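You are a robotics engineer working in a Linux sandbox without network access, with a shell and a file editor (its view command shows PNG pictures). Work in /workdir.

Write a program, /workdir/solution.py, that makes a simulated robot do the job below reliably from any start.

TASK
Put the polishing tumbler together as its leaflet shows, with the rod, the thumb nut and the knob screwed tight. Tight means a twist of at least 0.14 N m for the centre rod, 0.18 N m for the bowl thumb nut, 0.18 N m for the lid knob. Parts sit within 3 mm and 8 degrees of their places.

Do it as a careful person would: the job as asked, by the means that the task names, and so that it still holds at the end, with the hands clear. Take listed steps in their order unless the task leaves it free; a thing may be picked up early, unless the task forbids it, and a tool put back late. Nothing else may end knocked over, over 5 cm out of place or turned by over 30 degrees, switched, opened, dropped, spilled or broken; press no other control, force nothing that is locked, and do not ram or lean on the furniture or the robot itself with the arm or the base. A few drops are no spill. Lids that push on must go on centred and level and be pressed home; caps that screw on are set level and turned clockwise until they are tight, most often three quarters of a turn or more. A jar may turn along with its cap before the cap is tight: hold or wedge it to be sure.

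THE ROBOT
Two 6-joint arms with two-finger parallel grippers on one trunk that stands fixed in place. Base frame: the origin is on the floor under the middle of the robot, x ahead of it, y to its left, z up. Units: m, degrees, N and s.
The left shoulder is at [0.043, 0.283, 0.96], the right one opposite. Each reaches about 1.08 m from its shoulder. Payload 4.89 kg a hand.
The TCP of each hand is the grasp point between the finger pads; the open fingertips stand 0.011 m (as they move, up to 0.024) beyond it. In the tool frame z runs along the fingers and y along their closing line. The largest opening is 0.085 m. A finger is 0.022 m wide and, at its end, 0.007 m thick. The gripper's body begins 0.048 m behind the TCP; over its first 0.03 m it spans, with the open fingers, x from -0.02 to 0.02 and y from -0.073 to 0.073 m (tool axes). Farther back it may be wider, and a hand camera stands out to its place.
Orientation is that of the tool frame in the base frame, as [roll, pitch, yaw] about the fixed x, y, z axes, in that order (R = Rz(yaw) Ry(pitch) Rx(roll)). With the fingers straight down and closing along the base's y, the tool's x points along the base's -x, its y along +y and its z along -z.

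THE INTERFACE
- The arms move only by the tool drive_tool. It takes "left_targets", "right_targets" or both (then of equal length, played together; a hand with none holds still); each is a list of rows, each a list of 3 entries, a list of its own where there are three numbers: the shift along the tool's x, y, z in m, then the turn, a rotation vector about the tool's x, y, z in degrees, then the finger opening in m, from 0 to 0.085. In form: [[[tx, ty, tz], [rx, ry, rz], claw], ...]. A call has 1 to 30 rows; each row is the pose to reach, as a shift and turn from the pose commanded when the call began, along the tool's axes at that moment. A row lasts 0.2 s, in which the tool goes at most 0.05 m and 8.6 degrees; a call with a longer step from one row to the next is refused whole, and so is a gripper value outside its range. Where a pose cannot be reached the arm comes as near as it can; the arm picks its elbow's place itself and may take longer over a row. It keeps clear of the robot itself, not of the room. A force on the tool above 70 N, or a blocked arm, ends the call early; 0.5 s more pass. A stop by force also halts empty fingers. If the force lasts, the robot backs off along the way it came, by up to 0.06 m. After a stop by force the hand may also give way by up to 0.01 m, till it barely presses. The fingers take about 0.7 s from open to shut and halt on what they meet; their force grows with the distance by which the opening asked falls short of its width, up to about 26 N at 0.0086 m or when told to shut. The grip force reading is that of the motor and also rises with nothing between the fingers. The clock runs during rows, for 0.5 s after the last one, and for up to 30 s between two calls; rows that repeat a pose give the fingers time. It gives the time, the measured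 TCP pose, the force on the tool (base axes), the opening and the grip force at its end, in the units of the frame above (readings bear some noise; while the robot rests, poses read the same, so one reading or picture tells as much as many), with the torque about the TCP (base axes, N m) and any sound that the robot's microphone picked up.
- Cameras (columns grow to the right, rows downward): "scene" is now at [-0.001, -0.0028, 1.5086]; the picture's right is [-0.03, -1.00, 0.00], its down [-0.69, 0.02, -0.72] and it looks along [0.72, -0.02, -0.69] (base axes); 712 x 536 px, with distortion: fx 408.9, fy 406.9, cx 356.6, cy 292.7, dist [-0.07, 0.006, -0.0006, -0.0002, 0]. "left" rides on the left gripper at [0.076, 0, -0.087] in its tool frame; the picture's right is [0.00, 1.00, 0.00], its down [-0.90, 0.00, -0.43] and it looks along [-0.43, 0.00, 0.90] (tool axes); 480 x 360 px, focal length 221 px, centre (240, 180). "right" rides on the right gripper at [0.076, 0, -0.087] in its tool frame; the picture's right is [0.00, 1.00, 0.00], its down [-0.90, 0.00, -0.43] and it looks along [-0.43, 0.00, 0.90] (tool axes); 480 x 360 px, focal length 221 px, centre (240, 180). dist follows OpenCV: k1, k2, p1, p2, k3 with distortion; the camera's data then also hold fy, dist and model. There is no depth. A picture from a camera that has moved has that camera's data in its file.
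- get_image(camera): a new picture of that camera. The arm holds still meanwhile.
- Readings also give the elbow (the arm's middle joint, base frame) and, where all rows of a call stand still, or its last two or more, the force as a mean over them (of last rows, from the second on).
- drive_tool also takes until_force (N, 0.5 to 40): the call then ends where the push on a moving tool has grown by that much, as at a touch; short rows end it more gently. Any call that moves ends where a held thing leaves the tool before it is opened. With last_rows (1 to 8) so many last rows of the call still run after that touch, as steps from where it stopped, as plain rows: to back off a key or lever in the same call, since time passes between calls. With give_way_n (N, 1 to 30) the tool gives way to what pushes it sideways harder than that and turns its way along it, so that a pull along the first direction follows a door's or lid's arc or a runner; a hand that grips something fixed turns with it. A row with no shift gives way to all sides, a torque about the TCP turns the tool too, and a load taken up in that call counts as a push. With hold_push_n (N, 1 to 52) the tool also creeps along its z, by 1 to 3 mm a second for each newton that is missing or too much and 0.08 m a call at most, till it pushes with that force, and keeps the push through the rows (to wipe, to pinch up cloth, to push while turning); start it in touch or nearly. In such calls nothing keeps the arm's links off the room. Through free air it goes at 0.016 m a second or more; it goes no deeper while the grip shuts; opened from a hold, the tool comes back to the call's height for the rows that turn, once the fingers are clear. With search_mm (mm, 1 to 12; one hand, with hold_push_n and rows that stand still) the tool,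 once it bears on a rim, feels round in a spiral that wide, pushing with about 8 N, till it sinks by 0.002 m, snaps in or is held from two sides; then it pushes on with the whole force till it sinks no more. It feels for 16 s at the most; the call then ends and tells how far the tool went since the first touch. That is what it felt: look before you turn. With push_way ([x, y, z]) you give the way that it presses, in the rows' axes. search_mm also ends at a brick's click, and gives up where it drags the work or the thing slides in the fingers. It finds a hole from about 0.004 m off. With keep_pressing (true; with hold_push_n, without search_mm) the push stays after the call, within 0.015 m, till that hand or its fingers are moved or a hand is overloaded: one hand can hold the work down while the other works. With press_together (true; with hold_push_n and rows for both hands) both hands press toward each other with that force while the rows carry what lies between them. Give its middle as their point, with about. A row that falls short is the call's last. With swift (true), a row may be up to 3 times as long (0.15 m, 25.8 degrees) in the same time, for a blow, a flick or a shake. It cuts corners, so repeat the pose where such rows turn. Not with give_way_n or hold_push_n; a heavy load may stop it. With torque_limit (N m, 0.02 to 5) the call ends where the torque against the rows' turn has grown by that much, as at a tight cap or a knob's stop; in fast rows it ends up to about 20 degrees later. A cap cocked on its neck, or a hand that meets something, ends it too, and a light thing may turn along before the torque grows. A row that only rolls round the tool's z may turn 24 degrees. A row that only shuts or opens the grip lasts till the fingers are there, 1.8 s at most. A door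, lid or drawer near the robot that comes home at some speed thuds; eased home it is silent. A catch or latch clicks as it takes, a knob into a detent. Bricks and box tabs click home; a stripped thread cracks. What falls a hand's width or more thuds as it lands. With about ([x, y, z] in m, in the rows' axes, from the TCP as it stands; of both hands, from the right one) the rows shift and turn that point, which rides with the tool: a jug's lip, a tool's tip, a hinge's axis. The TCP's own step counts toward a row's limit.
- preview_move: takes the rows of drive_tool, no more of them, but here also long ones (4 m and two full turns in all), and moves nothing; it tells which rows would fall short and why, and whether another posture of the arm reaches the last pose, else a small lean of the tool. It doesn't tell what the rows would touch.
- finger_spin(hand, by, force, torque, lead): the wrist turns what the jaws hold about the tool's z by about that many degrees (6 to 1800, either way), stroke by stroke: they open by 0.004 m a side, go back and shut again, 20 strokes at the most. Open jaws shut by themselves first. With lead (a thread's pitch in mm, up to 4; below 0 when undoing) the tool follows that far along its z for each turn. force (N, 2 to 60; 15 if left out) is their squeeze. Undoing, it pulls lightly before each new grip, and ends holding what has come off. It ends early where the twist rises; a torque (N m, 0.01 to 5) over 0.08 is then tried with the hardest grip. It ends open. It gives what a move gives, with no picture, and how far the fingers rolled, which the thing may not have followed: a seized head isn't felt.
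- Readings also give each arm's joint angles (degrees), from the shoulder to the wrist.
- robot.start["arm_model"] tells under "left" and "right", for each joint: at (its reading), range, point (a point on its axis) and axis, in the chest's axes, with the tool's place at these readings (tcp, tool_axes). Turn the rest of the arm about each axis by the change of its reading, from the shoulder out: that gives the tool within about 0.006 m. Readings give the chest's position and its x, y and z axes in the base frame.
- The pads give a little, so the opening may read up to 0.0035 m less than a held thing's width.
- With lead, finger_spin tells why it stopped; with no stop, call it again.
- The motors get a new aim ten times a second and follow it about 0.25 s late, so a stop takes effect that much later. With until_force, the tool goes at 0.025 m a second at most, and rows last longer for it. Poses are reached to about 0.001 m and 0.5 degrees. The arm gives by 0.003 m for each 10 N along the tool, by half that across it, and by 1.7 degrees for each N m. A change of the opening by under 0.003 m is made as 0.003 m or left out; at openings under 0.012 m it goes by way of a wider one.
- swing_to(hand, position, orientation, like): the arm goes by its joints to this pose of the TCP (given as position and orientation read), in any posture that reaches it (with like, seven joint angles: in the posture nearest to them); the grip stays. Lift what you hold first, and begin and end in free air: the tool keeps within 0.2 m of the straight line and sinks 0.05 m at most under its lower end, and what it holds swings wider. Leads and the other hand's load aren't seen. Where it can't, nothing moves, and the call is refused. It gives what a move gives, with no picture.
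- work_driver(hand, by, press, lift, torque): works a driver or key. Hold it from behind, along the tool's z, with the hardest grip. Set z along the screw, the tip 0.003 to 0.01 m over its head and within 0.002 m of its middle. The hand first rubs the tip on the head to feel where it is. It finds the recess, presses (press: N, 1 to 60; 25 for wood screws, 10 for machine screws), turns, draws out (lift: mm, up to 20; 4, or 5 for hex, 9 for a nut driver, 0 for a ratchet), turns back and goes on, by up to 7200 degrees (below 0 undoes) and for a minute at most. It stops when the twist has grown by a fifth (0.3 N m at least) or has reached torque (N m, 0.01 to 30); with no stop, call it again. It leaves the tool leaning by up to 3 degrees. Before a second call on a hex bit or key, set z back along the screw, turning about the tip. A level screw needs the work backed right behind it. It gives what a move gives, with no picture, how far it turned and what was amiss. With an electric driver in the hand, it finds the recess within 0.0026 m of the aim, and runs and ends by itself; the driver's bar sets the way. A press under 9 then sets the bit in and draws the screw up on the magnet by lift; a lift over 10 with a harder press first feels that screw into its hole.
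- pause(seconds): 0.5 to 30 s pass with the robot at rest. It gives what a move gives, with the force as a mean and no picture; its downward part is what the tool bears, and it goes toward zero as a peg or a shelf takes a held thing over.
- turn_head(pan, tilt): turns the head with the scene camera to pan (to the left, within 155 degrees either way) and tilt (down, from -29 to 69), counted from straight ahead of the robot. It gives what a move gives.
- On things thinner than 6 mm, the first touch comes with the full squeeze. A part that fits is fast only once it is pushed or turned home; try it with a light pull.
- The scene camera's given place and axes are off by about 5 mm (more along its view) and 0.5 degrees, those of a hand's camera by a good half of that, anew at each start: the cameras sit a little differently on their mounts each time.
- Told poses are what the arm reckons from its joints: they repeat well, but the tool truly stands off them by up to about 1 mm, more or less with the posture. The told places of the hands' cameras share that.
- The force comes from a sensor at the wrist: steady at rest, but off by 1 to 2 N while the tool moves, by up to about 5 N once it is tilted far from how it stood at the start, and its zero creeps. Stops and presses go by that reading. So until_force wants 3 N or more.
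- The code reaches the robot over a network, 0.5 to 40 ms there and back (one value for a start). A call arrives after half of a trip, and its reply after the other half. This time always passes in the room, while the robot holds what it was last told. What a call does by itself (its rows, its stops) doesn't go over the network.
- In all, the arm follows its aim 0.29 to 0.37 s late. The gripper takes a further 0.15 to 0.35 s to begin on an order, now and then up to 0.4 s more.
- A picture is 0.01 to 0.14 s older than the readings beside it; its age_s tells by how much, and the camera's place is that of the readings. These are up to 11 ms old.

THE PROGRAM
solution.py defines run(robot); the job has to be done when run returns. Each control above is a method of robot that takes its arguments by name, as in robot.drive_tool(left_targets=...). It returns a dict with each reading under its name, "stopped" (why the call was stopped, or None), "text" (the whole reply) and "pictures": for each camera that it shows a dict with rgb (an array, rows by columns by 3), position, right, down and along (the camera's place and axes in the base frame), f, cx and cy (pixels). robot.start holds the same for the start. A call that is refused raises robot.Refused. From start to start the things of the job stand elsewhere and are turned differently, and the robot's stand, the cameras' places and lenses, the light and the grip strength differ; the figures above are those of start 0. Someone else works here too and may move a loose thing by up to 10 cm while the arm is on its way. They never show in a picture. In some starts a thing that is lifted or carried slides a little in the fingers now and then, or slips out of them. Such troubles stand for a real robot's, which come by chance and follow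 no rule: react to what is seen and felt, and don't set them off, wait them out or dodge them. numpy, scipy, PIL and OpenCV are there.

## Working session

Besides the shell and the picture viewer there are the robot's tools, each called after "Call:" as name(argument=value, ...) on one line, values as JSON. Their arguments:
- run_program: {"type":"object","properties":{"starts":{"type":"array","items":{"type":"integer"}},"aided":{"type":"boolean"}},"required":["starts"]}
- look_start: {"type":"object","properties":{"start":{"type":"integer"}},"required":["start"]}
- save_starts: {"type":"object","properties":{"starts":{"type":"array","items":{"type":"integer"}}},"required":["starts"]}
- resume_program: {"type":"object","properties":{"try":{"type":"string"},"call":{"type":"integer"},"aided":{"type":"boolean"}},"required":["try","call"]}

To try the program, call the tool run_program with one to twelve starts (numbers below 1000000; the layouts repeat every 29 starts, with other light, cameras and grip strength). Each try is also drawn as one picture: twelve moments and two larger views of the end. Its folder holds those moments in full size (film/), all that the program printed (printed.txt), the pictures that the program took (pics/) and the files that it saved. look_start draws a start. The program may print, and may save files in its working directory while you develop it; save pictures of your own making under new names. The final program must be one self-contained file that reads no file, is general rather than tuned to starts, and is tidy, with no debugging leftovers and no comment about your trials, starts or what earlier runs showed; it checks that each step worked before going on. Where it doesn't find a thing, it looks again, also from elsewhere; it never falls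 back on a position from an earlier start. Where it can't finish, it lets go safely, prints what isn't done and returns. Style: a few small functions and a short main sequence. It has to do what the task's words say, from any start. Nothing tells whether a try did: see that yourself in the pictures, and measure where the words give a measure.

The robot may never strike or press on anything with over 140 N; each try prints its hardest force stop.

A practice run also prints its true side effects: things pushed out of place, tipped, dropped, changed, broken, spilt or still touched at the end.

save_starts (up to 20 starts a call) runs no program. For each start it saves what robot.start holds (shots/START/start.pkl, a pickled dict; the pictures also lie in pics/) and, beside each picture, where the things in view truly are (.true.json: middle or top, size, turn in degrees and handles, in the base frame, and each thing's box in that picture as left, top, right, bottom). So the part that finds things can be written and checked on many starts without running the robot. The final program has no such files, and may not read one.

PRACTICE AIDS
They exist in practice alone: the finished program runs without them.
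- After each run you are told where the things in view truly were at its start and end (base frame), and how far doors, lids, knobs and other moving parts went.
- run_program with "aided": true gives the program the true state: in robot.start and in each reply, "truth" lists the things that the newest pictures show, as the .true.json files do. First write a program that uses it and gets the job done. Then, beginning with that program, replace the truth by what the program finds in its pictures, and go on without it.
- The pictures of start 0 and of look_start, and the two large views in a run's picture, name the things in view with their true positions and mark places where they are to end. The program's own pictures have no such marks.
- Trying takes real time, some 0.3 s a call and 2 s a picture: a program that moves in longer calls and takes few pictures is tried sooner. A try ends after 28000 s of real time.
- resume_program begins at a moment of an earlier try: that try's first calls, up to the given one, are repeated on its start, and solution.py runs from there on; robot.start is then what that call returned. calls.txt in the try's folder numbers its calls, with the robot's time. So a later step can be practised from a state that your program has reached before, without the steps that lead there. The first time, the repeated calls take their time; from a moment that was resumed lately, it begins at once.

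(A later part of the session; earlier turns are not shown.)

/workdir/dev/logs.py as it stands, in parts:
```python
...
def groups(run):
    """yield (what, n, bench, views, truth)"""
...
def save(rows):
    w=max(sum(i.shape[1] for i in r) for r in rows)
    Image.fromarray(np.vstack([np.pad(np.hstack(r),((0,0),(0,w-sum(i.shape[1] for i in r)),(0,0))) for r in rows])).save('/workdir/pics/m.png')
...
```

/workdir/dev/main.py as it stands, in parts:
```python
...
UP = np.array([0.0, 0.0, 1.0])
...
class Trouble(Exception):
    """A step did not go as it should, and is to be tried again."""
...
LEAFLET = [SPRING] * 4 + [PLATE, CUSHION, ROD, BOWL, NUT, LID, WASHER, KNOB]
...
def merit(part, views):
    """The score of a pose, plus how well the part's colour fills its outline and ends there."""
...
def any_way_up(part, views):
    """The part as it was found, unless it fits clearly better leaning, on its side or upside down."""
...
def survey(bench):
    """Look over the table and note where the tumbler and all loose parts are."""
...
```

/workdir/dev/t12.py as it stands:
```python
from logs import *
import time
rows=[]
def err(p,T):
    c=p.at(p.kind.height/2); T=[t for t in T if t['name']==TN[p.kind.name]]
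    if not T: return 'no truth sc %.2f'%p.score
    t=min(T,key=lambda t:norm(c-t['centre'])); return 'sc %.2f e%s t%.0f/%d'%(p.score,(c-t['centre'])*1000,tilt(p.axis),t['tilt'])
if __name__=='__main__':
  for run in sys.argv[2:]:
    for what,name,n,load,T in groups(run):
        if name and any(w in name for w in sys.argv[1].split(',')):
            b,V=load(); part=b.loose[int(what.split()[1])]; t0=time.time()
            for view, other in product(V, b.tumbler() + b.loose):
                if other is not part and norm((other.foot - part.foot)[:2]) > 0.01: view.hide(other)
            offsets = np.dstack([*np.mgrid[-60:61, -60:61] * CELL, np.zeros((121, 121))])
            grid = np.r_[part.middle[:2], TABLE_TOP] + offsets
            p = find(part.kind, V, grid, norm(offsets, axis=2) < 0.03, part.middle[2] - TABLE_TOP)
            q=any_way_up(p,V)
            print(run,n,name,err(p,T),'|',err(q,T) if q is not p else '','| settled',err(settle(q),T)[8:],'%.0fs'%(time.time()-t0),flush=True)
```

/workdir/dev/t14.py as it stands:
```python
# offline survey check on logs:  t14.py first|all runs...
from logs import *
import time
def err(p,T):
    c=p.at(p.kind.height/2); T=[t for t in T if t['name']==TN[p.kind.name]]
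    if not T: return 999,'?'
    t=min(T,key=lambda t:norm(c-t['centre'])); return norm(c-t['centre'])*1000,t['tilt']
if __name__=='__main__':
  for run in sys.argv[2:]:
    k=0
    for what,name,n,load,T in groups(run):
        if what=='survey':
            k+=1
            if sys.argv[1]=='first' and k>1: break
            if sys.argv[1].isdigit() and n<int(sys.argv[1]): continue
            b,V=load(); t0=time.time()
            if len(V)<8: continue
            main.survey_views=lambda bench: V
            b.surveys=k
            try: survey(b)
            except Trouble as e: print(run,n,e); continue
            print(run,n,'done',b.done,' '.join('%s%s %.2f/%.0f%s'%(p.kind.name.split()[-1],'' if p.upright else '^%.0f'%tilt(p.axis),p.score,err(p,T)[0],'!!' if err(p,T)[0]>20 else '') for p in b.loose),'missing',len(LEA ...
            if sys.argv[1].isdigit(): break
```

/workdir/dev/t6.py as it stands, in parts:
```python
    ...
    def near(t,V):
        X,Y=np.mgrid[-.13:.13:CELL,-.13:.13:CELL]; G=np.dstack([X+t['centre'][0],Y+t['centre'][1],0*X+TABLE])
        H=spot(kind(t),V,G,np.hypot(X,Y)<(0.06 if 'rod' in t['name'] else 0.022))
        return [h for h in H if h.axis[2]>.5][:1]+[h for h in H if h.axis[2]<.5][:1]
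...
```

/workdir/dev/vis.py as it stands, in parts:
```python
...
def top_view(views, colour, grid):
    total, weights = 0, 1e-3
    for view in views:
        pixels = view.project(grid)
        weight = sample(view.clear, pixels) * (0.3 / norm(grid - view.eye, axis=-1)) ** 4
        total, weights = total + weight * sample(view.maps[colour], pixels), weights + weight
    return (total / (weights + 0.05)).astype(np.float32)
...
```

```bash
cd /workdir/dev; export OMP_NUM_THREADS=1; for r in 116 51 55 48; do echo == $r; grep -E "centre rod|TROUBLE|DROP" ../runs/029_start$r/printed.txt | cut -c1-190 | head -40; done
```

```text
== 116
[  27 #19]   survey centre rod at [1091.8 -321.5   12.5] tilt 90 hd -127 turn 0.0 sc 0.55
[ 541 #259] inspect right centre rod at [1090.1 -325.1   12.5] tilt 90 hd -126 turn 0.0 sc 0.65 | ERR [ 0.2 -0.3  0.5] tilt 90 turn 10
[ 561 #264] TROUBLE stopped in row 5 (right hand): the held thing left the tool; the commanded pose is now the measured one
centre rod: stopped in row 5 (right hand): the held thing left the tool; the commanded pose is now the measured one
[ 592 #285]   survey centre rod at [1106.6  -69.1   12.5] tilt 90 hd 80 turn 0.0 sc 0.32
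[ 592 #285]   survey centre rod at [861.4 -48.9  75.4] tilt 27 hd 139 turn 0.0 sc 0.43
[ 658 #297] TROUBLE the centre rod is not where it was
centre rod: the centre rod is not where it was
[ 686 #315]   survey centre rod at [1107.8 -104.3   12.5] tilt 90 hd 81 turn 0.0 sc 0.29
[ 730 #328] TROUBLE the centre rod is not where it was
centre rod: the centre rod is not where it was
[ 762 #347]   survey centre rod at [1104.2  -16.7   14.9] tilt 95 hd 76 turn 0.0 sc 0.46
[ 762 #347]   survey centre rod at [856.1 -35.3  79.6] tilt 23 hd -167 turn 0.0 sc 0.31
[ 814 #364] TROUBLE the centre rod is not where it was
centre rod: the centre rod is not where it was
[ 844 #383]   survey centre rod at [1108.2  -65.4   12.5] tilt 90 hd 82 turn 0.0 sc 0.30
[ 889 #396] TROUBLE the centre rod is not where it was
centre rod: the centre rod is not where it was
[ 920 #415]   survey centre rod at [1108.2 -104.3   12.5] tilt 90 hd 81 turn 0.0 sc 0.30
[ 920 #415]   survey centre rod at [866.3 -43.6  77.6] tilt 32 hd 162 turn 0.0 sc 0.38
[ 980 #427] TROUBLE the centre rod is not where it was
centre rod: the centre rod is not where it was
[1009 #445]   survey centre rod at [1110.4 -115.5   12.5] tilt 90 hd 82 turn 0.0 sc 0.31
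[1055 #458] TROUBLE the centre rod is not where it was
centre rod: the centre rod is not where it was
[1086 #477]   survey centre rod at [1116.7 -113.8   12. ] tilt 77 hd 93 turn 0.0 sc 0.33
[1086 #477]   survey centre rod at [846.1 -37.3  73.9] tilt 0 hd 0 turn 0.0 sc 0.41
[1127 #489] inspect right centre rod at [847.  -40.7 112.1] tilt 164 hd 43 turn 0.0 sc 0.38 | ERR [-243.2  236.4   56.2] tilt 90 turn 42
[1148 #495] inspect right centre rod at [847.7 -40.4 112. ] tilt 166 hd 44 turn 0.0 sc 0.36 | ERR [-243.6  236.    55.9] tilt 90 turn 42
[1169 #502] TROUBLE the centre rod is not where it was
centre rod: the centre rod is not where it was
[1199 #521]   survey centre rod at [1100.1 -315.2   12.5] tilt 90 hd 88 turn 0.0 sc 0.46
[1199 #521]   survey centre rod at [909.  -63.5 101.8] tilt 49 hd 164 turn 0.0 sc 0.23
[1241 #535] inspect right centre rod at [1096.3 -314.1   12.5] tilt 90 hd 86 turn 0.0 sc 0.50 | ERR [ 0.1 -0.7 -0.5] tilt 90 turn 42
[1269 #543]   in hand centre rod at [796.   70.8  33.1] tilt 90 hd -146 turn 39.2 sc 0.50 | ERR [ 0.1 -0.  -1.2] tilt 86 turn 84 tool tilt 20 yaw 34 w 8.2
[1308 #557] inspect right centre rod at [795.8  68.7  12.5] tilt 90 hd -147 turn 180.0 sc 0.67 | ERR [ 0.6  0.2 -0.5] tilt 90 turn 78
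[1333 #565]   in hand centre rod at [750.4  40.   19.9] tilt 0 hd -162 turn 18.1 sc 0.67 | ERR [ 0.1 -0.1 -0.6] tilt 1 turn 25 tool tilt 55 yaw -252 w 7.4
[1357 #578] inspect right centre rod at [750.5  38.7   0. ] tilt 0 hd 0 turn 255.0 sc 0.71 | ERR [-0.5 -0.3  0.5] tilt 0 turn 25
[1376 #586]   in hand centre rod at [848.4 -40.1 131.1] tilt 0 hd 173 turn 83.1 sc 0.71 | ERR [-0.7 -0.1 -0.4] tilt 0 turn 33 tool tilt 0 yaw -7 w 25.0
[1565 #601]   FELT centre rod -0.8
== 51
[  25 #19]   survey centre rod at [ 923.3 -366.9   20.5] tilt 90 hd 3 turn 0.0 sc 0.61
[  73 #35] TROUBLE the fingers missed the spring
[ 102 #56]   survey centre rod at [ 925.9 -368.8   20.5] tilt 90 hd 3 turn 0.0 sc 0.65
[ 294 #157] TROUBLE stopped in row 8 (right hand): the held thing left the tool; the commanded pose is now the measured one
[ 320 #177]   survey centre rod at [ 924.7 -367.6   20.5] tilt 90 hd 2 turn 0.0 sc 0.66
[ 576 #292] inspect right centre rod at [ 926.2 -366.5   20.5] tilt 90 hd 2 turn 0.0 sc 0.56 | ERR [-1.3 -0.1  0.5] tilt 90 turn 47
[ 606 #301]   in hand centre rod at [ 860.5 -355.1   40.3] tilt 90 hd -175 turn 2.8 sc 0.56 | ERR [1.1 0.4 0.2] tilt 90 turn 49 tool tilt 40 yaw -175 w 5.6
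[ 640 #314] TROUBLE the centre rod is not where it was
centre rod: the centre rod is not where it was
[ 671 #333]   survey centre rod at [1036.5  150.6   12.5] tilt 90 hd 70 turn 0.0 sc 0.41
[ 671 #333]   survey centre rod at [835.5 -35.7  85.5] tilt 15 hd 173 turn 0.0 sc 0.38
[ 734 #353] inspect left centre rod at [1043.9  148.3   19.9] tilt 101 hd 79 turn 0.0 sc 0.38 | ERR [238.  544.2  -9.6] tilt 90 turn 50
[ 750 #359] TROUBLE the centre rod is not where it was
centre rod: the centre rod is not where it was
[ 778 #377]   survey centre rod at [1027.1  100.3   12.5] tilt 90 hd 73 turn 0.0 sc 0.32
[ 778 #377]   survey centre rod at [838.4 -41.6  84.1] tilt 26 hd 135 turn 0.0 sc 0.37
[ 843 #389] inspect right centre rod at [833.6 -36.4 112.5] tilt 170 hd 49 turn 0.0 sc 0.38 | ERR [ 24.5 322.3  47.7] tilt 90 turn 50
[ 864 #395] inspect right centre rod at [833.4 -36.5 112.3] tilt 169 hd 49 turn 0.0 sc 0.37 | ERR [ 24.7 322.7  47.5] tilt 90 turn 50
[ 902 #409] TROUBLE the centre rod is not where it was
centre rod: the centre rod is not where it was
[ 930 #427]   survey centre rod at [1034.5  151.2   12.5] tilt 90 hd 69 turn 0.0 sc 0.41
[ 930 #427]   survey centre rod at [840.9 -42.   85.5] tilt 31 hd 144 turn 0.0 sc 0.39
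[ 993 #447] inspect left centre rod at [1044.4  148.1   19.1] tilt 100 hd 80 turn 0.0 sc 0.37 | ERR [238.3 544.2 -10. ] tilt 90 turn 50
[1008 #453] inspect left centre rod at [1043.2  148.7   23.7] tilt 101 hd 79 turn 0.0 sc 0.38 | ERR [237.7 544.5  -6.1] tilt 90 turn 50
[1028 #457] TROUBLE the fingers met something on their way to the centre rod
centre rod: the fingers met something on their way to the centre rod
[1057 #477]   survey centre rod at [1025.4   64.4   12.5] tilt 90 hd 77 turn 0.0 sc 0.28
[1057 #477]   survey centre rod at [832.7  32.9  91.9] tilt 26 hd -127 turn 0.0 sc 0.24
[1121 #497] TROUBLE the centre rod is not where it was
centre rod: the centre rod is not where it was
[1151 #516]   survey centre rod at [ 859.  -353.6   12.2] tilt 84 hd -178 turn 0.0 sc 0.48
[1151 #516]   survey centre rod at [842.4 -35.3  83.7] tilt 28 hd -174 turn 0.0 sc 0.43
[1192 #529] inspect right centre rod at [ 859.6 -351.9   12.5] tilt 90 hd -176 turn 0.0 sc 0.37 | ERR [ 1.2 -1.8 -8.5] tilt 90 turn 50
[1211 #534] TROUBLE stopped in row 4 (right hand): the held thing left the tool; the commanded pose is now the measured one
centre rod: stopped in row 4 (right hand): the held thing left the tool; the commanded pose is now the measured one
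[1238 #554]   survey centre rod at [1042.8  201.8   12.5] tilt 90 hd -89 turn 0.0 sc 0.30
[1300 #574] TROUBLE the centre rod is not where it was
centre rod: the centre rod is not where it was
[1328 #592]   survey centre rod at [ 852.5 -350.3   15.7] tilt 90 hd -177 turn 0.0 sc 0.46
[1328 #592]   survey centre rod at [837.5 -41.1  84.5] tilt 24 hd 131 turn 0.0 sc 0.41
== 55
[  28 #19]   survey centre rod at [ 974.2 -537.7   20.5] tilt 90 hd 71 turn 0.0 sc 0.60
[ 246 #125] TROUBLE the fingers missed the spring
[ 280 #147]   survey centre rod at [ 974.5 -535.9   20.5] tilt 90 hd 70 turn 0.0 sc 0.62
[ 550 #263] inspect right centre rod at [ 972.7 -536.    20.5] tilt 90 hd 69 turn 0.0 sc 0.55 | ERR [-0.3 -1.5  0.5] tilt 90 turn 24
[ 578 #270] TROUBLE stopped in row 8 (right hand): the held thing left the tool; the commanded pose is now the measured one
centre rod: stopped in row 8 (right hand): the held thing left the tool; the commanded pose is now the measured one
[ 608 #291]   survey centre rod at [1051.7   -7.1   16.2] tilt 84 hd 87 turn 0.0 sc 0.30
[ 608 #291]   survey centre rod at [ 891.5 -125.    83.8] tilt 30 hd 149 turn 0.0 sc 0.41
[ 673 #303] inspect right centre rod at [ 884.2 -119.9  111.5] tilt 171 hd 100 turn 0.0 sc 0.36 | ERR [65.  50.9 27.5] tilt 45 turn 71
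[ 692 #309] TROUBLE the centre rod is not where it was
centre rod: the centre rod is not where it was
[ 722 #327]   survey centre rod at [1055.8  -70.    15.7] tilt 90 hd 84 turn 0.0 sc 0.27
[ 722 #327]   survey centre rod at [ 891.2 -117.9   89.8] tilt 33 hd -178 turn 0.0 sc 0.55
[ 786 #339] inspect right centre rod at [ 883.8 -119.8  111.6] tilt 171 hd 80 turn 0.0 sc 0.41 | ERR [67.  50.8 27.6] tilt 45 turn 71
[ 806 #345] inspect right centre rod at [ 883.8 -119.5  111.2] tilt 170 hd 81 turn 0.0 sc 0.39 | ERR [67.  52.4 27.5] tilt 45 turn 71
[ 827 #352] TROUBLE the centre rod is not where it was
centre rod: the centre rod is not where it was
[ 858 #371]   survey centre rod at [1056.9  -88.1   12.5] tilt 90 hd 84 turn 0.0 sc 0.29
[ 903 #386] TROUBLE the centre rod is not where it was
centre rod: the centre rod is not where it was
[ 934 #405]   survey centre rod at [ 790.7 -182.4   11. ] tilt 63 hd 43 turn 0.0 sc 0.47
[ 934 #405]   survey centre rod at [ 890.4 -124.2   84.2] tilt 27 hd 149 turn 0.0 sc 0.42
[ 987 #417] inspect right centre rod at [ 793.5 -181.1    6.6] tilt 32 hd 44 turn 0.0 sc 0.48 | ERR [-7.4 -0.5  4.2] tilt 45 turn 71
[1015 #425]   in hand centre rod at [ 760.5 -124.9   19.5] tilt 0 hd 131 turn 54.9 sc 0.48 | ERR [-22.5  -5.9  11. ] tilt 55 turn 42 tool tilt 27 yaw 14 w 24.4
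[1040 #437] inspect right centre rod at [ 747.8 -127.3   10.4] tilt 58 hd 12 turn 330.0 sc 0.48 | ERR [-1.3 -0.1  0.9] tilt 59 turn 47
[1069 #445]   in hand centre rod at [ 864.7 -424.3   28.2] tilt 0 hd -54 turn 64.4 sc 0.48 | ERR [-23.2 -12.4  14.7] tilt 66 turn 61 tool tilt 45 yaw 28 w 24.4
[1094 #457] inspect right centre rod at [ 858.7 -428.4   22.8] tilt 95 hd 25 turn 345.0 sc 0.46 | ERR [-1.2 -0.5  1.9] tilt 99 turn 75
[1129 #465]   in hand centre rod at [ 774.7 -140.5   32.6] tilt 90 hd -159 turn 70.9 sc 0.46 | ERR [1.3 0.3 1.5] tilt 93 turn 68 tool tilt 10 yaw 21 w 24.8
[1167 #477] inspect right centre rod at [ 774.8 -138.9   12.5] tilt 90 hd -159 turn 165.0 sc 0.51 | ERR [ 1.2  0.4 -0.5] tilt 90 turn 67
[1187 #482] TROUBLE stopped in row 5 (right hand): the held thing left the tool; the commanded pose is now the measured one
centre rod: stopped in row 5 (right hand): the held thing left the tool; the commanded pose is now the measured one
[1219 #503]   survey centre rod at [ 749.8 -162.9   12.5] tilt 90 hd -160 turn 0.0 sc 0.55
[1265 #517] inspect right centre rod at [ 749.3 -163.9   12.5] tilt 90 hd -161 turn 0.0 sc 0.56 | ERR [ 1.1 -0.  -0.5] tilt 90 turn 64
[1290 #525]   in hand centre rod at [754.2 -79.4  20.2] tilt 0 hd -92 turn 3.8 sc 0.56 | ERR [ 1.2 -5.4 19.7] tilt 2 turn 87 tool tilt 54 yaw -266 w 24.8
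[1312 #537] inspect right centre rod at [753.8 -72.3   0. ] tilt 0 hd 0 turn 75.0 sc 0.65 | ERR [-0.2  0.7  0.5] tilt 0 turn 87
[1329 #545]   in hand centre rod at [ 885.  -119.8  132.1] tilt 0 hd 49 turn 79.2 sc 0.65 | ERR [ 0.1  0.3 -0.4] tilt 0 turn 1 tool tilt 0 yaw 4 w 24.8
[1518 #560]   FELT centre rod -0.9
[1518 #561]   seat centre rod at [ 884.9 -120.2  107. ] tilt 0 hd 0 turn -40.8 sc 0.00 | ERR [-0.1 -0.2 -0.5] tilt 0 turn 2
[1615 #602] TROUBLE stopped in row 7 (right hand): the held thing left the tool; the commanded pose is now the measured one
[1756 #660] TROUBLE stopped in row 5 (right hand): the held thing left the tool; the commanded pose is now the measured one
== 48
[  26 #19]   survey centre rod at [ 921.7 -360.4   20.5] tilt 90 hd 18 turn 0.0 sc 0.57
[  73 #38] TROUBLE DROP
spring: DROP
[ 101 #58]   survey centre rod at [ 920.9 -361.1   20.5] tilt 90 hd 18 turn 0.0 sc 0.54
[ 343 #170] TROUBLE DROP
spring: DROP
[ 371 #191]   survey centre rod at [ 921.1 -360.8   20.5] tilt 90 hd 18 turn 0.0 sc 0.65
[ 564 #268] TROUBLE the motor plate did not go home
[ 592 #288]   survey centre rod at [ 920.5 -361.2   20.5] tilt 90 hd 18 turn 0.0 sc 0.63
[ 736 #351] TROUBLE DROP
cushion: DROP
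[ 763 #371]   survey centre rod at [ 921.9 -361.8   20.5] tilt 90 hd 19 turn 0.0 sc 0.64
[ 852 #409] inspect right centre rod at [ 920.6 -360.7   20.5] tilt 90 hd 18 turn 0.0 sc 0.50 | ERR [-2.  -0.2  0.5] tilt 90 turn 63
[ 878 #415] TROUBLE DROP
centre rod: DROP
[ 906 #435]   survey centre rod at [ 934.1 -351.7   81. ] tilt 153 hd -34 turn 0.0 sc 0.49
[ 906 #435]   survey centre rod at [806.3  48.7  98.4] tilt 32 hd -155 turn 0.0 sc 0.24
[ 978 #448] TROUBLE the centre rod is not where it was
centre rod: the centre rod is not where it was
[1008 #466]   survey centre rod at [1017.2   29.7   12.5] tilt 90 hd -81 turn 0.0 sc 0.29
[1008 #466]   survey centre rod at [808.6  -3.8  74.7] tilt 26 hd -99 turn 0.0 sc 0.41
[1070 #478] TROUBLE the centre rod is not where it was
centre rod: the centre rod is not where it was
[1098 #496]   survey centre rod at [ 920.5 -359.3   20.5] tilt 90 hd 20 turn 0.0 sc 0.66
[1138 #509] inspect right centre rod at [ 920.5 -359.5   20.5] tilt 90 hd 20 turn 0.0 sc 0.54 | ERR [-1.7 -0.3 -0.5] tilt 90 turn 64
[1161 #514] TROUBLE stopped in row 5 (right hand): the held thing left the tool; the commanded pose is now the measured one
centre rod: stopped in row 5 (right hand): the held thing left the tool; the commanded pose is now the measured one
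[1190 #534]   survey centre rod at [ 933.5 -326.3   63.8] tilt 134 hd 3 turn 0.0 sc 0.49
[1251 #547] inspect right centre rod at [ 923.3 -328.2   42.6] tilt 117 hd 3 turn 0.0 sc 0.46 | ERR [3.  0.7 7.7] tilt 106 turn 79
[1281 #556]   in hand centre rod at [724.1  79.3  33. ] tilt 90 hd -143 turn 21.8 sc 0.46 | ERR [-1.5  5.6  6.9] tilt 81 turn 66 tool tilt 47 yaw -143 w 5.6
[1322 #570] inspect right centre rod at [734.1  55.6  12.5] tilt 90 hd -152 turn 240.0 sc 0.68 | ERR [ 0.8  0.7 -0.5] tilt 90 turn 73
[1350 #579]   in hand centre rod at [680.   80.4  20.2] tilt 0 hd -168 turn 72.8 sc 0.68 | ERR [-0.1  0.4 -1.3] tilt 0 turn 37 tool tilt 45 yaw -257 w 24.8
[1373 #591] inspect right centre rod at [679.4  80.6   0. ] tilt 0 hd 0 turn 315.0 sc 0.73 | ERR [-0.6  0.6  0.5] tilt 0 turn 37
[1390 #599]   in hand centre rod at [805.2 -19.6 131.1] tilt 0 hd 84 turn 50.0 sc 0.73 | ERR [ 0.2 -0.4  0.6] tilt 0 turn 42 tool tilt 0 yaw 20 w 24.8
[1578 #614]   FELT centre rod -0.7
[1578 #615]   seat centre rod at [805.5 -19.9 107. ] tilt 0 hd 0 turn -39.8 sc 0.00 | ERR [-0.5  1.1 -0.5] tilt 0 turn 43
[1608 #629] TROUBLE stopped in row 6 (right hand): the held thing left the tool; the commanded pose is now the measured one
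[2047 #759] TROUBLE DROP
washer: DROP
[2115 #798] TROUBLE stopped in row 4 (right hand): the held thing left the tool; the commanded pose is now the measured one
```

```bash
cd /workdir/dev; cat t34.py t35.py t15.py
```

```text
# any_way_up: old against new, on logged inspects.  t34.py kinds runs...
from logs import *
from t12 import err
import re
a0=main.any_way_up; seen=[]
m0=main.merit
def spy(p,V):
    r=m0(p,V); seen.append((p,r)); return r
main.merit=spy
def awu(p,V):
    r=a0(p,V); seen.append(max(seen[-5:],key=lambda x:x[1])); spy(p,V); return r
main.any_way_up=awu
for run in sys.argv[2:]:
    log=open(f'/workdir/runs/{run}/printed.txt').read()
    for what,name,n,load,T in groups(run):
        if name and any(w in name for w in sys.argv[1].split(',')):
            b,V=load(); part=b.loose[int(what.split()[1])]; main.close_views=lambda *a: V; ok=''
            if len(V)<3: continue
            try: inspect(b,V[0].arm,part)
            except Trouble: ok='REJ'
            (o,mo),(p,mp)=seen[-2:]
            old=re.search(r'#%d\] inspect.*?tilt (\d+).*?sc ([\d.]+)'%n,log)
            print(run[1:3]+':'+run[9:],n,name.split()[-1],'first t%.0f %.2f+%.2f | other t%.0f %.2f+%.2f gain %.2f |'%(tilt(p.axis),p.score,mp-p.score,tilt(o.axis),o.score,mo-o.score,mo-mp),ok or 't%.0f '%tilt(part.axis)+err(part,T),'| old',old and old.groups(),flush=True)
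import re,sys,collections,numpy as np
G=collections.defaultdict(list)
for f in sys.argv[1:]:
    for l in open(f):
        m=re.match(r'(\S+) (\d+) (\w+) first t(\d+) ([\d.]+)\+(\S+) \| other t(\d+) ([\d.]+)\+(\S+) gain (\S+) \| (.*) \| old',l)
        if not m: print('?',l[:100]); continue
        k=m[3]; s0,c0,s1,c1=map(float,(m[5],m[6],m[8],m[9])); t=re.search(r'e\[(.*)\] t(\d+)/(\d+)',m[11])
        if t:
            e=np.linalg.norm(np.array(t[1].split(),float)); tt=int(t[3]); tt=min(tt,180-tt) if k in('spring','cushion','washer') else tt
            good=abs(int(m[4])-tt)<8 or abs(180-int(m[4])-tt)<8
            if good and e<3 and abs(int(t[2])-tt)<10: G[k,round(tt/90)].append((s0,c0,s1-s0,s1+c1-s0-c0)); continue
        print(l.strip()[:150])
for k,v in G.items(): print(k,len(v),'min',np.min(v,0).round(2)[:2],'med',np.median(v,0).round(2)[:2],'max gains',np.max(v,0).round(2)[2:])
# show inspect fits:  t15.py RUN:call ...
from logs import *
from t12 import err
rows=[]
for a in sys.argv[1:]:
    run,n=a.split(':')[:2]; r=int((a.split(':')+[40])[2])
    for what,name,k,load,T in groups(run):
        if name and k>=int(n):
            b,V=load(); part=b.loose[int(what.split()[1])]
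            main.close_views=lambda *a: V
            try: inspect(b,V[0].arm,part)
            except Trouble as e: print(e)
            print(run,k,name,err(part,T)); c=part.middle
            rows.append([crop(v,c,r,260) for v in V[:3]]+[crop(v,c,r,260,m=part.kind.colour,parts=[part]) for v in V[:3]]); break
save(rows)
```

```bash
cd /workdir/dev; cat > t37.py <<'EOF'
# several candidates for the due part in later surveys
from logs import *
from t14 import err
import time
for run in sys.argv[2:]:
    k=0
    for what,name,n,load,T in groups(run):
        if what!='survey': continue
        k+=1
        if k==1: continue
        b,V=load()
        due=LEAFLET[b.done]
        if len(V)<8 or not any(w in due.name for w in sys.argv[1].split(',')): continue
        main.survey_views=lambda bench: V
        b.surveys=2; b.vain=[]
        f0=main.find; out=[]
        def f(kind,views,grid,allowed,height=None):
            if kind is due and height is None and not out:
                t0=time.time(); al=allowed
                for i in range(5):
                    p=f0(kind,views,grid,al); al=al&~b.table.near(p.middle,0.05)
                    q=any_way_up(p,views)
                    out.append('%.2f+%.2f>%.2f+%.2f/%.0f%s'%(p.score,merit(p,views)-p.score,q.score,merit(q,views)-q.score,err(q,T)[0],'*' if err(q,T)[0]<30 else ' '))
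                out.append('%.0fs'%(time.time()-t0))
                raise Trouble('')
            return f0(kind,views,grid,allowed,height)
        main.find=f
        try: survey(b)
        except Trouble as e: pass
        main.find=f0
        print(run[9:],n,due.name,' | '.join(out),flush=True)
EOF
export OMP_NUM_THREADS=1; (timeout 560 python t37.py rod 029_start116 029_start55 > o1.txt 2>&1 &  timeout 560 python t37.py rod 029_start51 029_start48 > o2.txt 2>&1; wait); cat o1.txt o2.txt
```

```text
116 285 centre rod 0.32+0.24>0.32+0.24/244  | 0.56+0.26>0.56+0.26/2* | 0.35+0.26>0.35+0.26/204  | 0.38+0.25>0.38+0.25/296  | 0.26+0.22>0.34+0.25/295  | 25s
116 315 centre rod 0.29+0.25>0.29+0.25/209  | 0.25+0.20>0.25+0.20/285  | 0.30+0.24>0.30+0.24/272  | 0.49+0.23>0.49+0.23/2* | 0.23+0.21>0.32+0.16/143  | 25s
116 347 centre rod 0.30+0.24>0.46+0.32/296  | 0.31+0.23>0.31+0.23/248  | 0.25+0.22>0.34+0.26/294  | 0.32+0.23>0.32+0.23/202  | 0.42+0.24>0.42+0.24/2* | 25s
116 383 centre rod 0.30+0.23>0.30+0.23/248  | 0.33+0.25>0.33+0.25/201  | 0.46+0.25>0.46+0.25/4* | 0.28+0.23>0.28+0.23/292  | 0.39+0.25>0.39+0.25/296  | 25s
116 415 centre rod 0.30+0.25>0.30+0.25/209  | 0.24+0.21>0.29+0.20/313  | 0.46+0.24>0.46+0.24/3* | 0.30+0.24>0.30+0.24/208  | 0.25+0.21>0.25+0.21/168  | 25s
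116 445 centre rod 0.29+0.24>0.29+0.24/215  | 0.46+0.26>0.46+0.26/2* | 0.31+0.24>0.31+0.24/206  | 0.28+0.22>0.34+0.26/293  | 0.25+0.19>0.25+0.19/168  | 25s
116 477 centre rod 0.28+0.23>0.33+0.24/199  | 0.28+0.22>0.34+0.26/292  | 0.47+0.23>0.47+0.23/2* | 0.32+0.25>0.32+0.25/205  | 0.23+0.20>0.33+0.18/145  | 25s
116 521 centre rod 0.30+0.25>0.30+0.25/213  | 0.46+0.24>0.46+0.24/3* | 0.31+0.24>0.31+0.24/211  | 0.23+0.21>0.30+0.23/297  | 0.28+0.22>0.28+0.22/169  | 25s
55 327 centre rod 0.27+0.24>0.27+0.24/280  | 0.40+0.26>0.40+0.26/338  | 0.27+0.20>0.34+0.21/372  | 0.23+0.20>0.23+0.20/261  | 0.21+0.21>0.44+0.35/15* | 26s
55 371 centre rod 0.27+0.23>0.27+0.23/284  | 0.43+0.29>0.43+0.29/337  | 0.26+0.20>0.32+0.19/356  | 0.25+0.19>0.25+0.19/262  | 0.31+0.27>0.44+0.36/14* | 25s
55 405 centre rod 0.31+0.31>0.47+0.35/17* | 0.28+0.24>0.28+0.24/283  | 0.44+0.29>0.44+0.29/338  | 0.26+0.21>0.26+0.21/330  | 0.25+0.19>0.31+0.23/259  | 24s
55 503 centre rod 0.55+0.38>0.55+0.38/2* | 0.27+0.23>0.27+0.23/388  | 0.28+0.18>0.28+0.18/4* | 0.41+0.26>0.41+0.26/433  | 0.30+0.24>0.37+0.27/441  | 27s
51 333 centre rod 0.41+0.29>0.41+0.29/595  | 0.29+0.22>0.29+0.22/593  | 0.29+0.23>0.34+0.18/513  | 0.31+0.24>0.31+0.24/501  | 0.47+0.29>0.47+0.29/3* | 26s
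51 377 centre rod 0.45+0.29>0.45+0.29/4* | 0.32+0.26>0.32+0.26/545  | 0.42+0.27>0.42+0.27/595  | 0.26+0.23>0.34+0.21/621  | 0.32+0.23>0.32+0.23/492  | 26s
51 427 centre rod 0.41+0.28>0.41+0.28/595  | 0.51+0.32>0.51+0.32/1* | 0.31+0.25>0.31+0.25/508  | 0.24+0.21>0.32+0.19/645  | 0.41+0.28>0.41+0.28/2* | 26s
51 477 centre rod 0.38+0.26>0.38+0.26/594  | 0.34+0.23>0.41+0.30/35  | 0.29+0.25>0.29+0.25/545  | 0.27+0.21>0.35+0.19/632  | 0.30+0.23>0.30+0.23/496  | 26s
51 516 centre rod 0.48+0.32>0.48+0.32/4* | 0.28+0.23>0.28+0.23/548  | 0.45+0.30>0.45+0.30/596  | 0.33+0.24>0.39+0.25/623  | 0.32+0.25>0.32+0.25/503  | 26s
51 554 centre rod 0.38+0.28>0.43+0.38/33  | 0.28+0.23>0.28+0.23/511  | 0.27+0.24>0.27+0.24/514  | 0.30+0.23>0.30+0.23/558  | 0.26+0.23>0.33+0.21/620  | 26s
51 592 centre rod 0.46+0.26>0.46+0.26/3* | 0.31+0.26>0.31+0.26/550  | 0.30+0.24>0.30+0.24/548  | 0.34+0.24>0.34+0.24/502  | 0.30+0.20>0.30+0.20/592  | 26s
48 435 centre rod 0.30+0.20>0.49+0.34/40  | 0.28+0.26>0.28+0.26/337  | 0.29+0.23>0.29+0.23/420  | 0.30+0.23>0.41+0.30/427  | 0.22+0.19>0.34+0.18/280  | 25s
48 466 centre rod 0.29+0.23>0.29+0.23/335  | 0.60+0.32>0.60+0.32/2* | 0.32+0.19>0.45+0.28/221  | 0.27+0.22>0.27+0.22/339  | 0.28+0.22>0.28+0.22/440  | 25s
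48 496 centre rod 0.66+0.34>0.66+0.34/2* | 0.32+0.25>0.37+0.24/313  | 0.27+0.21>0.27+0.21/422  | 0.30+0.21>0.45+0.32/428  | 0.30+0.19>0.30+0.19/5* | 24s
48 534 centre rod 0.29+0.24>0.49+0.36/22* | 0.28+0.24>0.28+0.24/322  | 0.27+0.23>0.36+0.27/409  | 0.39+0.27>0.39+0.27/410  | 0.24+0.08>0.36+0.33/219  | 24s
```

```bash
cd /workdir/dev; cat > t38.py <<'EOF'
from logs import *
rows=[]
for a in sys.argv[1:]:
    run,n0=a.split(':')
    for what,name,n,load,T in groups(run):
        if what=='survey' and n>=int(n0):
            b,V=load(); main.survey_views=lambda bench: V; b.surveys=1
            m0=main.map_table; A=[]
            main.map_table=lambda *a: (A.append(m0(*a)),A[-1])[1]
            survey(b); main.map_table=m0
            b2,V=load(); g=b.table.grid+0.012*UP
            for v in V:
                for i in range(3): v.maps[i]=v.rgb[...,i]
            rgb=np.dstack([top_view(V,i,g) for i in range(3)]).clip(0,255).astype(np.uint8)
            s=((top_view(V,'steel',g)+1)*127); im=np.dstack([s,s*(0.4+0.6*A[0]),s*(0.4+0.6*A[0])]); im[...,0]=np.maximum(s,80*~A[0])
            rows.append([cv2.resize(x[::-1,::-1].astype(np.uint8),None,fx=1.6,fy=1.6) for x in (rgb,im)]); break
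save(rows)
EOF
OMP_NUM_THREADS=1 python t38.py 029_start116:285 029_start51:333
```

```text
(no output)
```

View /workdir/pics/m.png

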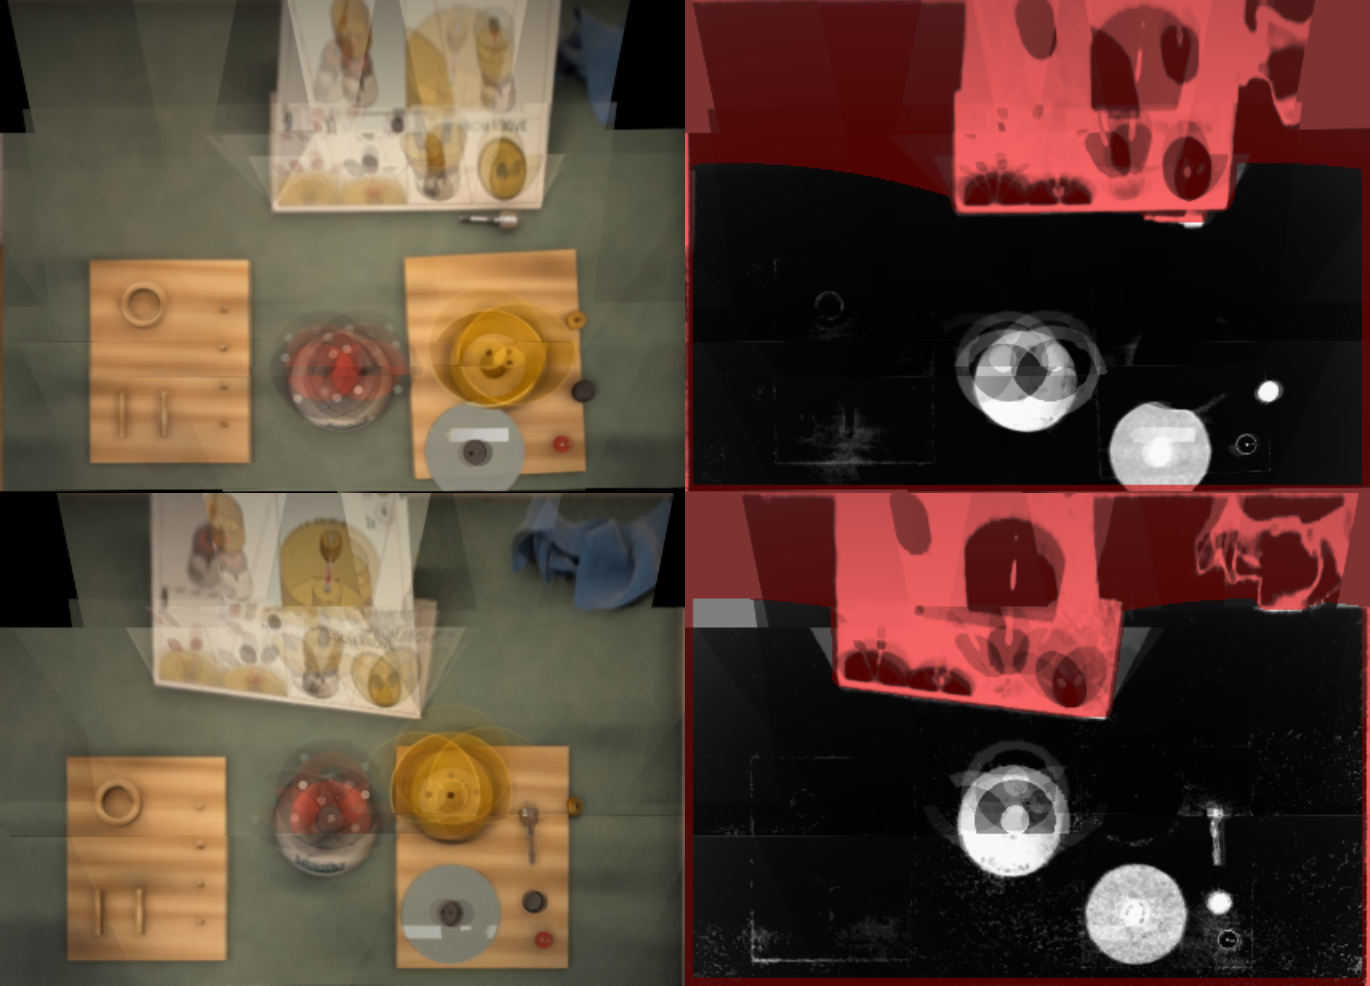

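```bash
cd /workdir/dev; export OMP_NUM_THREADS=1; (timeout 560 python t34.py rod 029_start116 029_start55 029_start45 029_start46 029_start47 029_start50 > o1.txt 2>&1 &  timeout 560 python t34.py rod 029_start51 029_start48 029_start52 029_start54 028_start16 028_start17 028_start18 > o2.txt 2>&1; wait); cat o1.txt o2.txt | cut -c1-150
```

```text
29:116 259 rod first t90 0.65+0.41 | other t89 0.65+0.42 gain 0.01 | t90 sc 0.65 e[ 0.2 -0.3  0.5] t90/90 | old ('90', '0.65')
29:116 297 rod first t90 0.20+0.18 | other t168 0.35+0.26 gain 0.22 | REJ | old None
29:116 328 rod first t91 0.22+0.16 | other t101 0.23+0.17 gain 0.02 | REJ | old None
29:116 364 rod first t90 0.27+0.20 | other t99 0.32+0.24 gain 0.09 | REJ | old None
29:116 396 rod first t92 0.21+0.16 | other t91 0.20+0.20 gain 0.03 | REJ | old None
29:116 427 rod first t89 0.27+0.19 | other t167 0.33+0.23 gain 0.09 | REJ | old None
29:116 458 rod first t93 0.21+0.17 | other t101 0.21+0.17 gain 0.00 | REJ | old None
29:116 489 rod first t100 0.25+0.22 | other t164 0.38+0.26 gain 0.17 | t164 sc 0.38 e[-243.2  236.4   56.2] t164/90 | old ('164', '0.38')
29:116 495 rod first t0 0.20+0.13 | other t166 0.36+0.26 gain 0.29 | t166 sc 0.36 e[-243.6  236.    55.9] t166/90 | old ('166', '0.36')
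29:116 502 rod first t89 0.24+0.19 | other t98 0.25+0.18 gain 0.01 | REJ | old None
29:116 535 rod first t93 0.50+0.32 | other t97 0.49+0.29 gain -0.04 | t90 sc 0.50 e[ 0.1 -0.7 -0.5] t90/90 | old ('90', '0.50')
29:116 557 rod first t87 0.67+0.43 | other t86 0.67+0.43 gain -0.00 | t90 sc 0.67 e[ 0.6  0.2 -0.5] t90/90 | old ('90', '0.67')
29:116 578 rod first t0 0.71+0.47 | other t1 0.72+0.47 gain 0.01 | t0 sc 0.71 e[-0.5 -0.3  0.5] t0/0 | old ('0', '0.71')
29:55 263 rod first t90 0.55+0.36 | other t89 0.55+0.36 gain 0.00 | t90 sc 0.55 e[-0.3 -1.5  0.5] t90/90 | old ('90', '0.55')
29:55 303 rod first t100 0.25+0.21 | other t171 0.36+0.29 gain 0.19 | t171 sc 0.36 e[65.  50.9 27.5] t171/45 | old ('171', '0.36')
29:55 309 rod first t97 0.25+0.19 | other t164 0.34+0.25 gain 0.16 | REJ | old None
29:55 339 rod first t81 0.22+0.19 | other t171 0.41+0.29 gain 0.29 | t171 sc 0.41 e[67.  50.8 27.6] t171/45 | old ('171', '0.41')
29:55 345 rod first t103 0.22+0.21 | other t170 0.39+0.28 gain 0.24 | t170 sc 0.39 e[67.  52.4 27.5] t170/45 | old ('170', '0.39')
29:55 352 rod first t89 0.28+0.18 | other t103 0.29+0.18 gain 0.01 | REJ | old None
29:55 386 rod first t90 0.27+0.19 | other t103 0.29+0.19 gain 0.02 | REJ | old None
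29:55 417 rod first t0 0.30+0.24 | other t32 0.48+0.32 gain 0.26 | t32 sc 0.48 e[-7.4 -0.5  4.2] t32/45 | old ('32', '0.48')
29:55 437 rod first t90 0.42+0.30 | other t58 0.48+0.41 gain 0.17 | t58 sc 0.48 e[-1.3 -0.1  0.9] t58/59 | old ('58', '0.48')
29:55 457 rod first t95 0.46+0.28 | other t3 0.30+0.20 gain -0.24 | t95 sc 0.46 e[-1.2 -0.5  1.9] t95/99 | old ('95', '0.46')
29:55 477 rod first t89 0.51+0.35 | other t77 0.52+0.33 gain -0.01 | t90 sc 0.51 e[ 1.2  0.4 -0.5] t90/90 | old ('90', '0.51')
29:55 517 rod first t88 0.56+0.38 | other t87 0.55+0.39 gain -0.00 | t90 sc 0.56 e[ 1.1 -0.  -0.5] t90/90 | old ('90', '0.56')
29:55 537 rod first t0 0.65+0.45 | other t0 0.66+0.45 gain 0.01 | t0 sc 0.65 e[-0.2  0.7  0.5] t0/0 | old ('0', '0.65')
29:45 228 rod first t95 0.56+0.39 | other t96 0.57+0.39 gain 0.01 | t95 sc 0.56 e[1.1 2.  1.8] t95/99 | old ('95', '0.56')
29:45 267 rod first t89 0.20+0.16 | other t175 0.36+0.28 gain 0.28 | t175 sc 0.36 e[-307.5  524.1   58.3] t175/99 | old ('175', '0.36')
29:45 273 rod first t90 0.20+0.16 | other t173 0.33+0.26 gain 0.22 | REJ | old None
29:45 311 rod first t90 0.16+0.10 | other t74 0.27+0.16 gain 0.17 | REJ | old None
29:45 341 rod first t0 0.19+0.13 | other t169 0.38+0.27 gain 0.33 | t169 sc 0.38 e[-310.2  529.8   59.2] t169/99 | old ('169', '0.38')
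29:45 347 rod first t102 0.25+0.18 | other t175 0.34+0.25 gain 0.15 | REJ | old None
29:45 378 rod first t90 0.27+0.18 | other t103 0.39+0.25 gain 0.20 | t103 sc 0.39 e[-127.2  599.     4.1] t103/99 | old ('103', '0.39')
29:45 384 rod first t93 0.28+0.19 | other t102 0.38+0.25 gain 0.16 | t102 sc 0.38 e[-127.4  598.5    3.2] t102/99 | old ('102', '0.38')
29:45 391 rod first t94 0.15+0.13 | other t101 0.16+0.15 gain 0.03 | REJ | old None
29:45 421 rod first t99 0.27+0.19 | other t165 0.37+0.26 gain 0.18 | t165 sc 0.37 e[-311.4  531.5   60.2] t165/99 | old ('165', '0.37')
29:45 427 rod first t90 0.21+0.18 | other t171 0.39+0.28 gain 0.28 | t171 sc 0.39 e[-311.   528.    58.4] t171/99 | old ('171', '0.39')
29:45 441 rod first t91 0.23+0.17 | other t140 0.28+0.17 gain 0.06 | REJ | old None
29:45 472 rod first t97 0.47+0.31 | other t98 0.68+0.42 gain 0.32 | t98 sc 0.68 e[0.4 0.7 1. ] t98/99 | old ('98', '0.68')
29:45 478 rod first t98 0.50+0.33 | other t98 0.63+0.42 gain 0.22 | t98 sc 0.63 e[0.7 0.8 1. ] t98/99 | old ('98', '0.63')
29:45 509 rod first t90 0.20+0.17 | other t172 0.35+0.24 gain 0.21 | REJ | old None
29:45 540 rod first t91 0.26+0.18 | other t106 0.28+0.19 gain 0.02 | REJ | old None
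29:45 571 rod first t97 0.25+0.21 | other t171 0.41+0.29 gain 0.24 | t171 sc 0.41 e[-311.7  527.6   58.6] t171/99 | old ('171', '0.41')
29:45 577 rod first t94 0.24+0.19 | other t163 0.34+0.24 gain 0.15 | REJ | old None
29:45 608 rod first t90 0.31+0.19 | other t105 0.31+0.21 gain 0.01 | REJ | old None
29:45 639 rod first t90 0.22+0.17 | other t172 0.37+0.28 gain 0.26 | t172 sc 0.37 e[-308.5  526.6   58.4] t172/99 | old ('172', '0.37')
29:45 645 rod first t102 0.24+0.19 | other t170 0.39+0.28 gain 0.23 | t170 sc 0.39 e[-309.2  528.5   59.3] t170/99 | old ('170', '0.39')
29:45 659 rod first t87 0.15+0.16 | other t147 0.34+0.21 gain 0.25 | REJ | old None
29:45 699 rod first t90 0.32+0.19 | other t102 0.38+0.24 gain 0.11 | t102 sc 0.38 e[-127.9  598.9    3.4] t102/99 | old ('102', '0.38')
29:45 714 rod first t92 0.26+0.18 | other t106 0.30+0.22 gain 0.07 | REJ | old None
29:45 745 rod first t90 0.22+0.18 | other t163 0.38+0.25 gain 0.23 | t163 sc 0.38 e[-303.9  513.6   60.2] t163/99 | old ('163', '0.38')
29:45 751 rod first t88 0.19+0.17 | other t170 0.37+0.26 gain 0.28 | t170 sc 0.37 e[-306.7  527.2   58.4] t170/99 | old ('170', '0.37')
29:45 765 rod first t87 0.20+0.18 | other t136 0.34+0.22 gain 0.19 | REJ | old None
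29:46 371 rod first t88 0.57+0.41 | other t88 0.57+0.41 gain -0.00 | t90 sc 0.57 e[0.4 1.1 0.5] t90/90 | old ('90', '0.57')
29:46 393 rod first t87 0.63+0.42 | other t88 0.63+0.43 gain 0.00 | t90 sc 0.63 e[ 0.3  1.  -0.5] t90/90 | old ('90', '0.63')
29:46 415 rod first t0 0.73+0.46 | other t1 0.72+0.46 gain -0.01 | t0 sc 0.73 e[-0.6  0.   0.5] t0/0 | old ('0', '0.73')
29:47 338 rod first t88 0.55+0.40 | other t88 0.55+0.40 gain 0.01 | t90 sc 0.55 e[ 0.4 -0.2 -0.5] t90/90 | old ('90', '0.55')
29:47 360 rod first t0 0.77+0.46 | other t0 0.78+0.46 gain 0.00 | t0 sc 0.77 e[-1.  -0.1  0.5] t0/0 | old ('0', '0.77')
29:50 388 rod first t95 0.56+0.39 | other t96 0.57+0.39 gain 0.01 | t95 sc 0.56 e[-0.9  1.3  2. ] t95/99 | old ('95', '0.56')
29:50 410 rod first t89 0.57+0.39 | other t86 0.54+0.38 gain -0.03 | t90 sc 0.57 e[ 1.  -0.  -0.5] t90/90 | old ('90', '0.57')
29:50 431 rod first t0 0.56+0.42 | other t1 0.57+0.42 gain 0.01 | t0 sc 0.56 e[-0.5  0.   0.5] t0/0 | old ('0', '0.56')
29:51 292 rod first t87 0.56+0.36 | other t87 0.55+0.36 gain -0.00 | t90 sc 0.56 e[-1.3 -0.1  0.5] t90/90 | old ('90', '0.56')
29:51 314 rod first t90 0.35+0.27 | other t85 0.37+0.27 gain 0.02 | REJ | old None
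29:51 353 rod first t90 0.32+0.20 | other t101 0.38+0.24 gain 0.10 | t101 sc 0.38 e[238.  544.2  -9.6] t101/90 | old ('101', '0.38')
29:51 359 rod first t93 0.34+0.22 | other t101 0.38+0.24 gain 0.06 | REJ | old None
29:51 389 rod first t91 0.19+0.17 | other t170 0.38+0.27 gain 0.29 | t170 sc 0.38 e[ 24.5 322.3  47.7] t170/90 | old ('170', '0.38')
29:51 395 rod first t0 0.19+0.16 | other t169 0.37+0.27 gain 0.28 | t169 sc 0.37 e[ 24.7 322.7  47.5] t169/90 | old ('169', '0.37')
29:51 409 rod first t87 0.26+0.20 | other t82 0.30+0.20 gain 0.04 | REJ | old None
29:51 447 rod first t89 0.32+0.20 | other t100 0.37+0.24 gain 0.09 | t100 sc 0.37 e[238.3 544.2 -10. ] t100/90 | old ('100', '0.37')
29:51 453 rod first t91 0.34+0.21 | other t101 0.38+0.24 gain 0.08 | t101 sc 0.38 e[237.7 544.5  -6.1] t101/90 | old ('101', '0.38')
29:51 497 rod first t87 0.33+0.20 | other t102 0.31+0.19 gain -0.03 | REJ | old None
29:51 529 rod first t87 0.37+0.24 | other t94 0.37+0.27 gain 0.02 | t90 sc 0.37 e[ 1.2 -1.8 -8.5] t90/90 | old ('90', '0.37')
29:51 574 rod first t88 0.32+0.18 | other t79 0.34+0.24 gain 0.08 | REJ | old None
29:51 605 rod first t95 0.35+0.26 | other t171 0.34+0.26 gain -0.02 | t95 sc 0.35 e[0.1 0.2 1.8] t95/99 | old ('95', '0.35')
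29:51 625 rod first t0 0.76+0.43 | other t1 0.79+0.44 gain 0.03 | t0 sc 0.76 e[-0.3 -0.4  0.5] t0/0 | old ('0', '0.76')
29:48 409 rod first t87 0.50+0.33 | other t86 0.49+0.33 gain -0.01 | t90 sc 0.50 e[-2.  -0.2  0.5] t90/90 | old ('90', '0.50')
29:48 448 rod first t0 0.05+0.03 | other t121 0.25+0.15 gain 0.33 | REJ | old None
29:48 478 rod first t91 0.26+0.20 | other t173 0.33+0.27 gain 0.15 | REJ | old None
29:48 547 rod first t90 0.13+0.09 | other t117 0.46+0.32 gain 0.56 | t117 sc 0.46 e[3.  0.7 7.7] t117/106 | old ('117', '0.46')
29:48 570 rod first t88 0.68+0.43 | other t87 0.67+0.42 gain -0.01 | t90 sc 0.68 e[ 0.8  0.7 -0.5] t90/90 | old ('90', '0.68')
29:48 591 rod first t0 0.73+0.45 | other t0 0.74+0.45 gain -0.00 | t0 sc 0.73 e[-0.6  0.6  0.5] t0/0 | old ('0', '0.73')
29:52 256 rod first t93 0.43+0.32 | other t95 0.44+0.33 gain 0.02 | t90 sc 0.43 e[-0.6 -1.1  3.5] t90/99 | old ('90', '0.43')
29:52 295 rod first t96 0.48+0.32 | other t96 0.48+0.32 gain 0.00 | t96 sc 0.48 e[-0.5 -1.6  1.7] t96/99 | old ('96', '0.48')
29:52 315 rod first t88 0.48+0.32 | other t86 0.48+0.32 gain -0.00 | t90 sc 0.48 e[-0.7 -0.7 -0.5] t90/90 | old ('90', '0.48')
29:52 337 rod first t0 0.63+0.47 | other t2 0.66+0.47 gain 0.03 | t0 sc 0.63 e[-0.8 -1.4  0.5] t0/0 | old ('0', '0.63')
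29:54 238 rod first t97 0.55+0.40 | other t105 0.39+0.30 gain -0.26 | t97 sc 0.55 e[ 0.1 -1.   1.1] t97/99 | old ('97', '0.55')
29:54 260 rod first t89 0.53+0.37 | other t87 0.52+0.36 gain -0.01 | t90 sc 0.53 e[ 0.9  0.9 -0.5] t90/90 | old ('90', '0.53')
29:54 281 rod first t0 0.73+0.46 | other t0 0.73+0.46 gain -0.00 | t0 sc 0.73 e[-0.4  0.5  0.5] t0/0 | old ('0', '0.73')
28:16 230 rod first t95 0.52+0.39 | other t96 0.52+0.39 gain 0.01 | t95 no truth sc 0.52 | old ('95', '0.52')
28:16 249 rod first t89 0.50+0.36 | other t87 0.49+0.36 gain -0.01 | t90 no truth sc 0.50 | old ('90', '0.50')
28:16 269 rod first t0 0.72+0.44 | other t1 0.74+0.44 gain 0.01 | t0 no truth sc 0.72 | old ('0', '0.72')
28:17 211 rod first t87 0.61+0.42 | other t86 0.62+0.42 gain 0.01 | t90 no truth sc 0.61 | old ('90', '0.61')
28:17 231 rod first t89 0.54+0.40 | other t86 0.54+0.38 gain -0.02 | t90 no truth sc 0.54 | old ('90', '0.54')
28:17 252 rod first t0 0.66+0.46 | other t0 0.67+0.46 gain 0.01 | t0 no truth sc 0.66 | old ('0', '0.66')
28:18 206 rod first t88 0.62+0.39 | other t88 0.62+0.39 gain -0.00 | t90 no truth sc 0.62 | old ('90', '0.62')
28:18 227 rod first t0 0.69+0.43 | other t0 0.70+0.43 gain 0.01 | t0 no truth sc 0.69 | old ('0', '0.69')
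```

```bash
cd /workdir/dev; export OMP_NUM_THREADS=1; python t15.py 029_start51:314:70 029_start51:529:70 029_start51:605:70 029_start52:256:70
```

```text
the centre rod is not where it was
029_start51 314 centre rod sc 0.00 e[ 1.6 -5.6 -0.5] t90/90
029_start51 529 centre rod sc 0.37 e[ 1.2 -1.8 -8.5] t90/90
029_start51 605 centre rod sc 0.35 e[0.1 0.2 1.8] t95/99
029_start52 256 centre rod sc 0.43 e[-0.6 -1.1  3.5] t90/99
```

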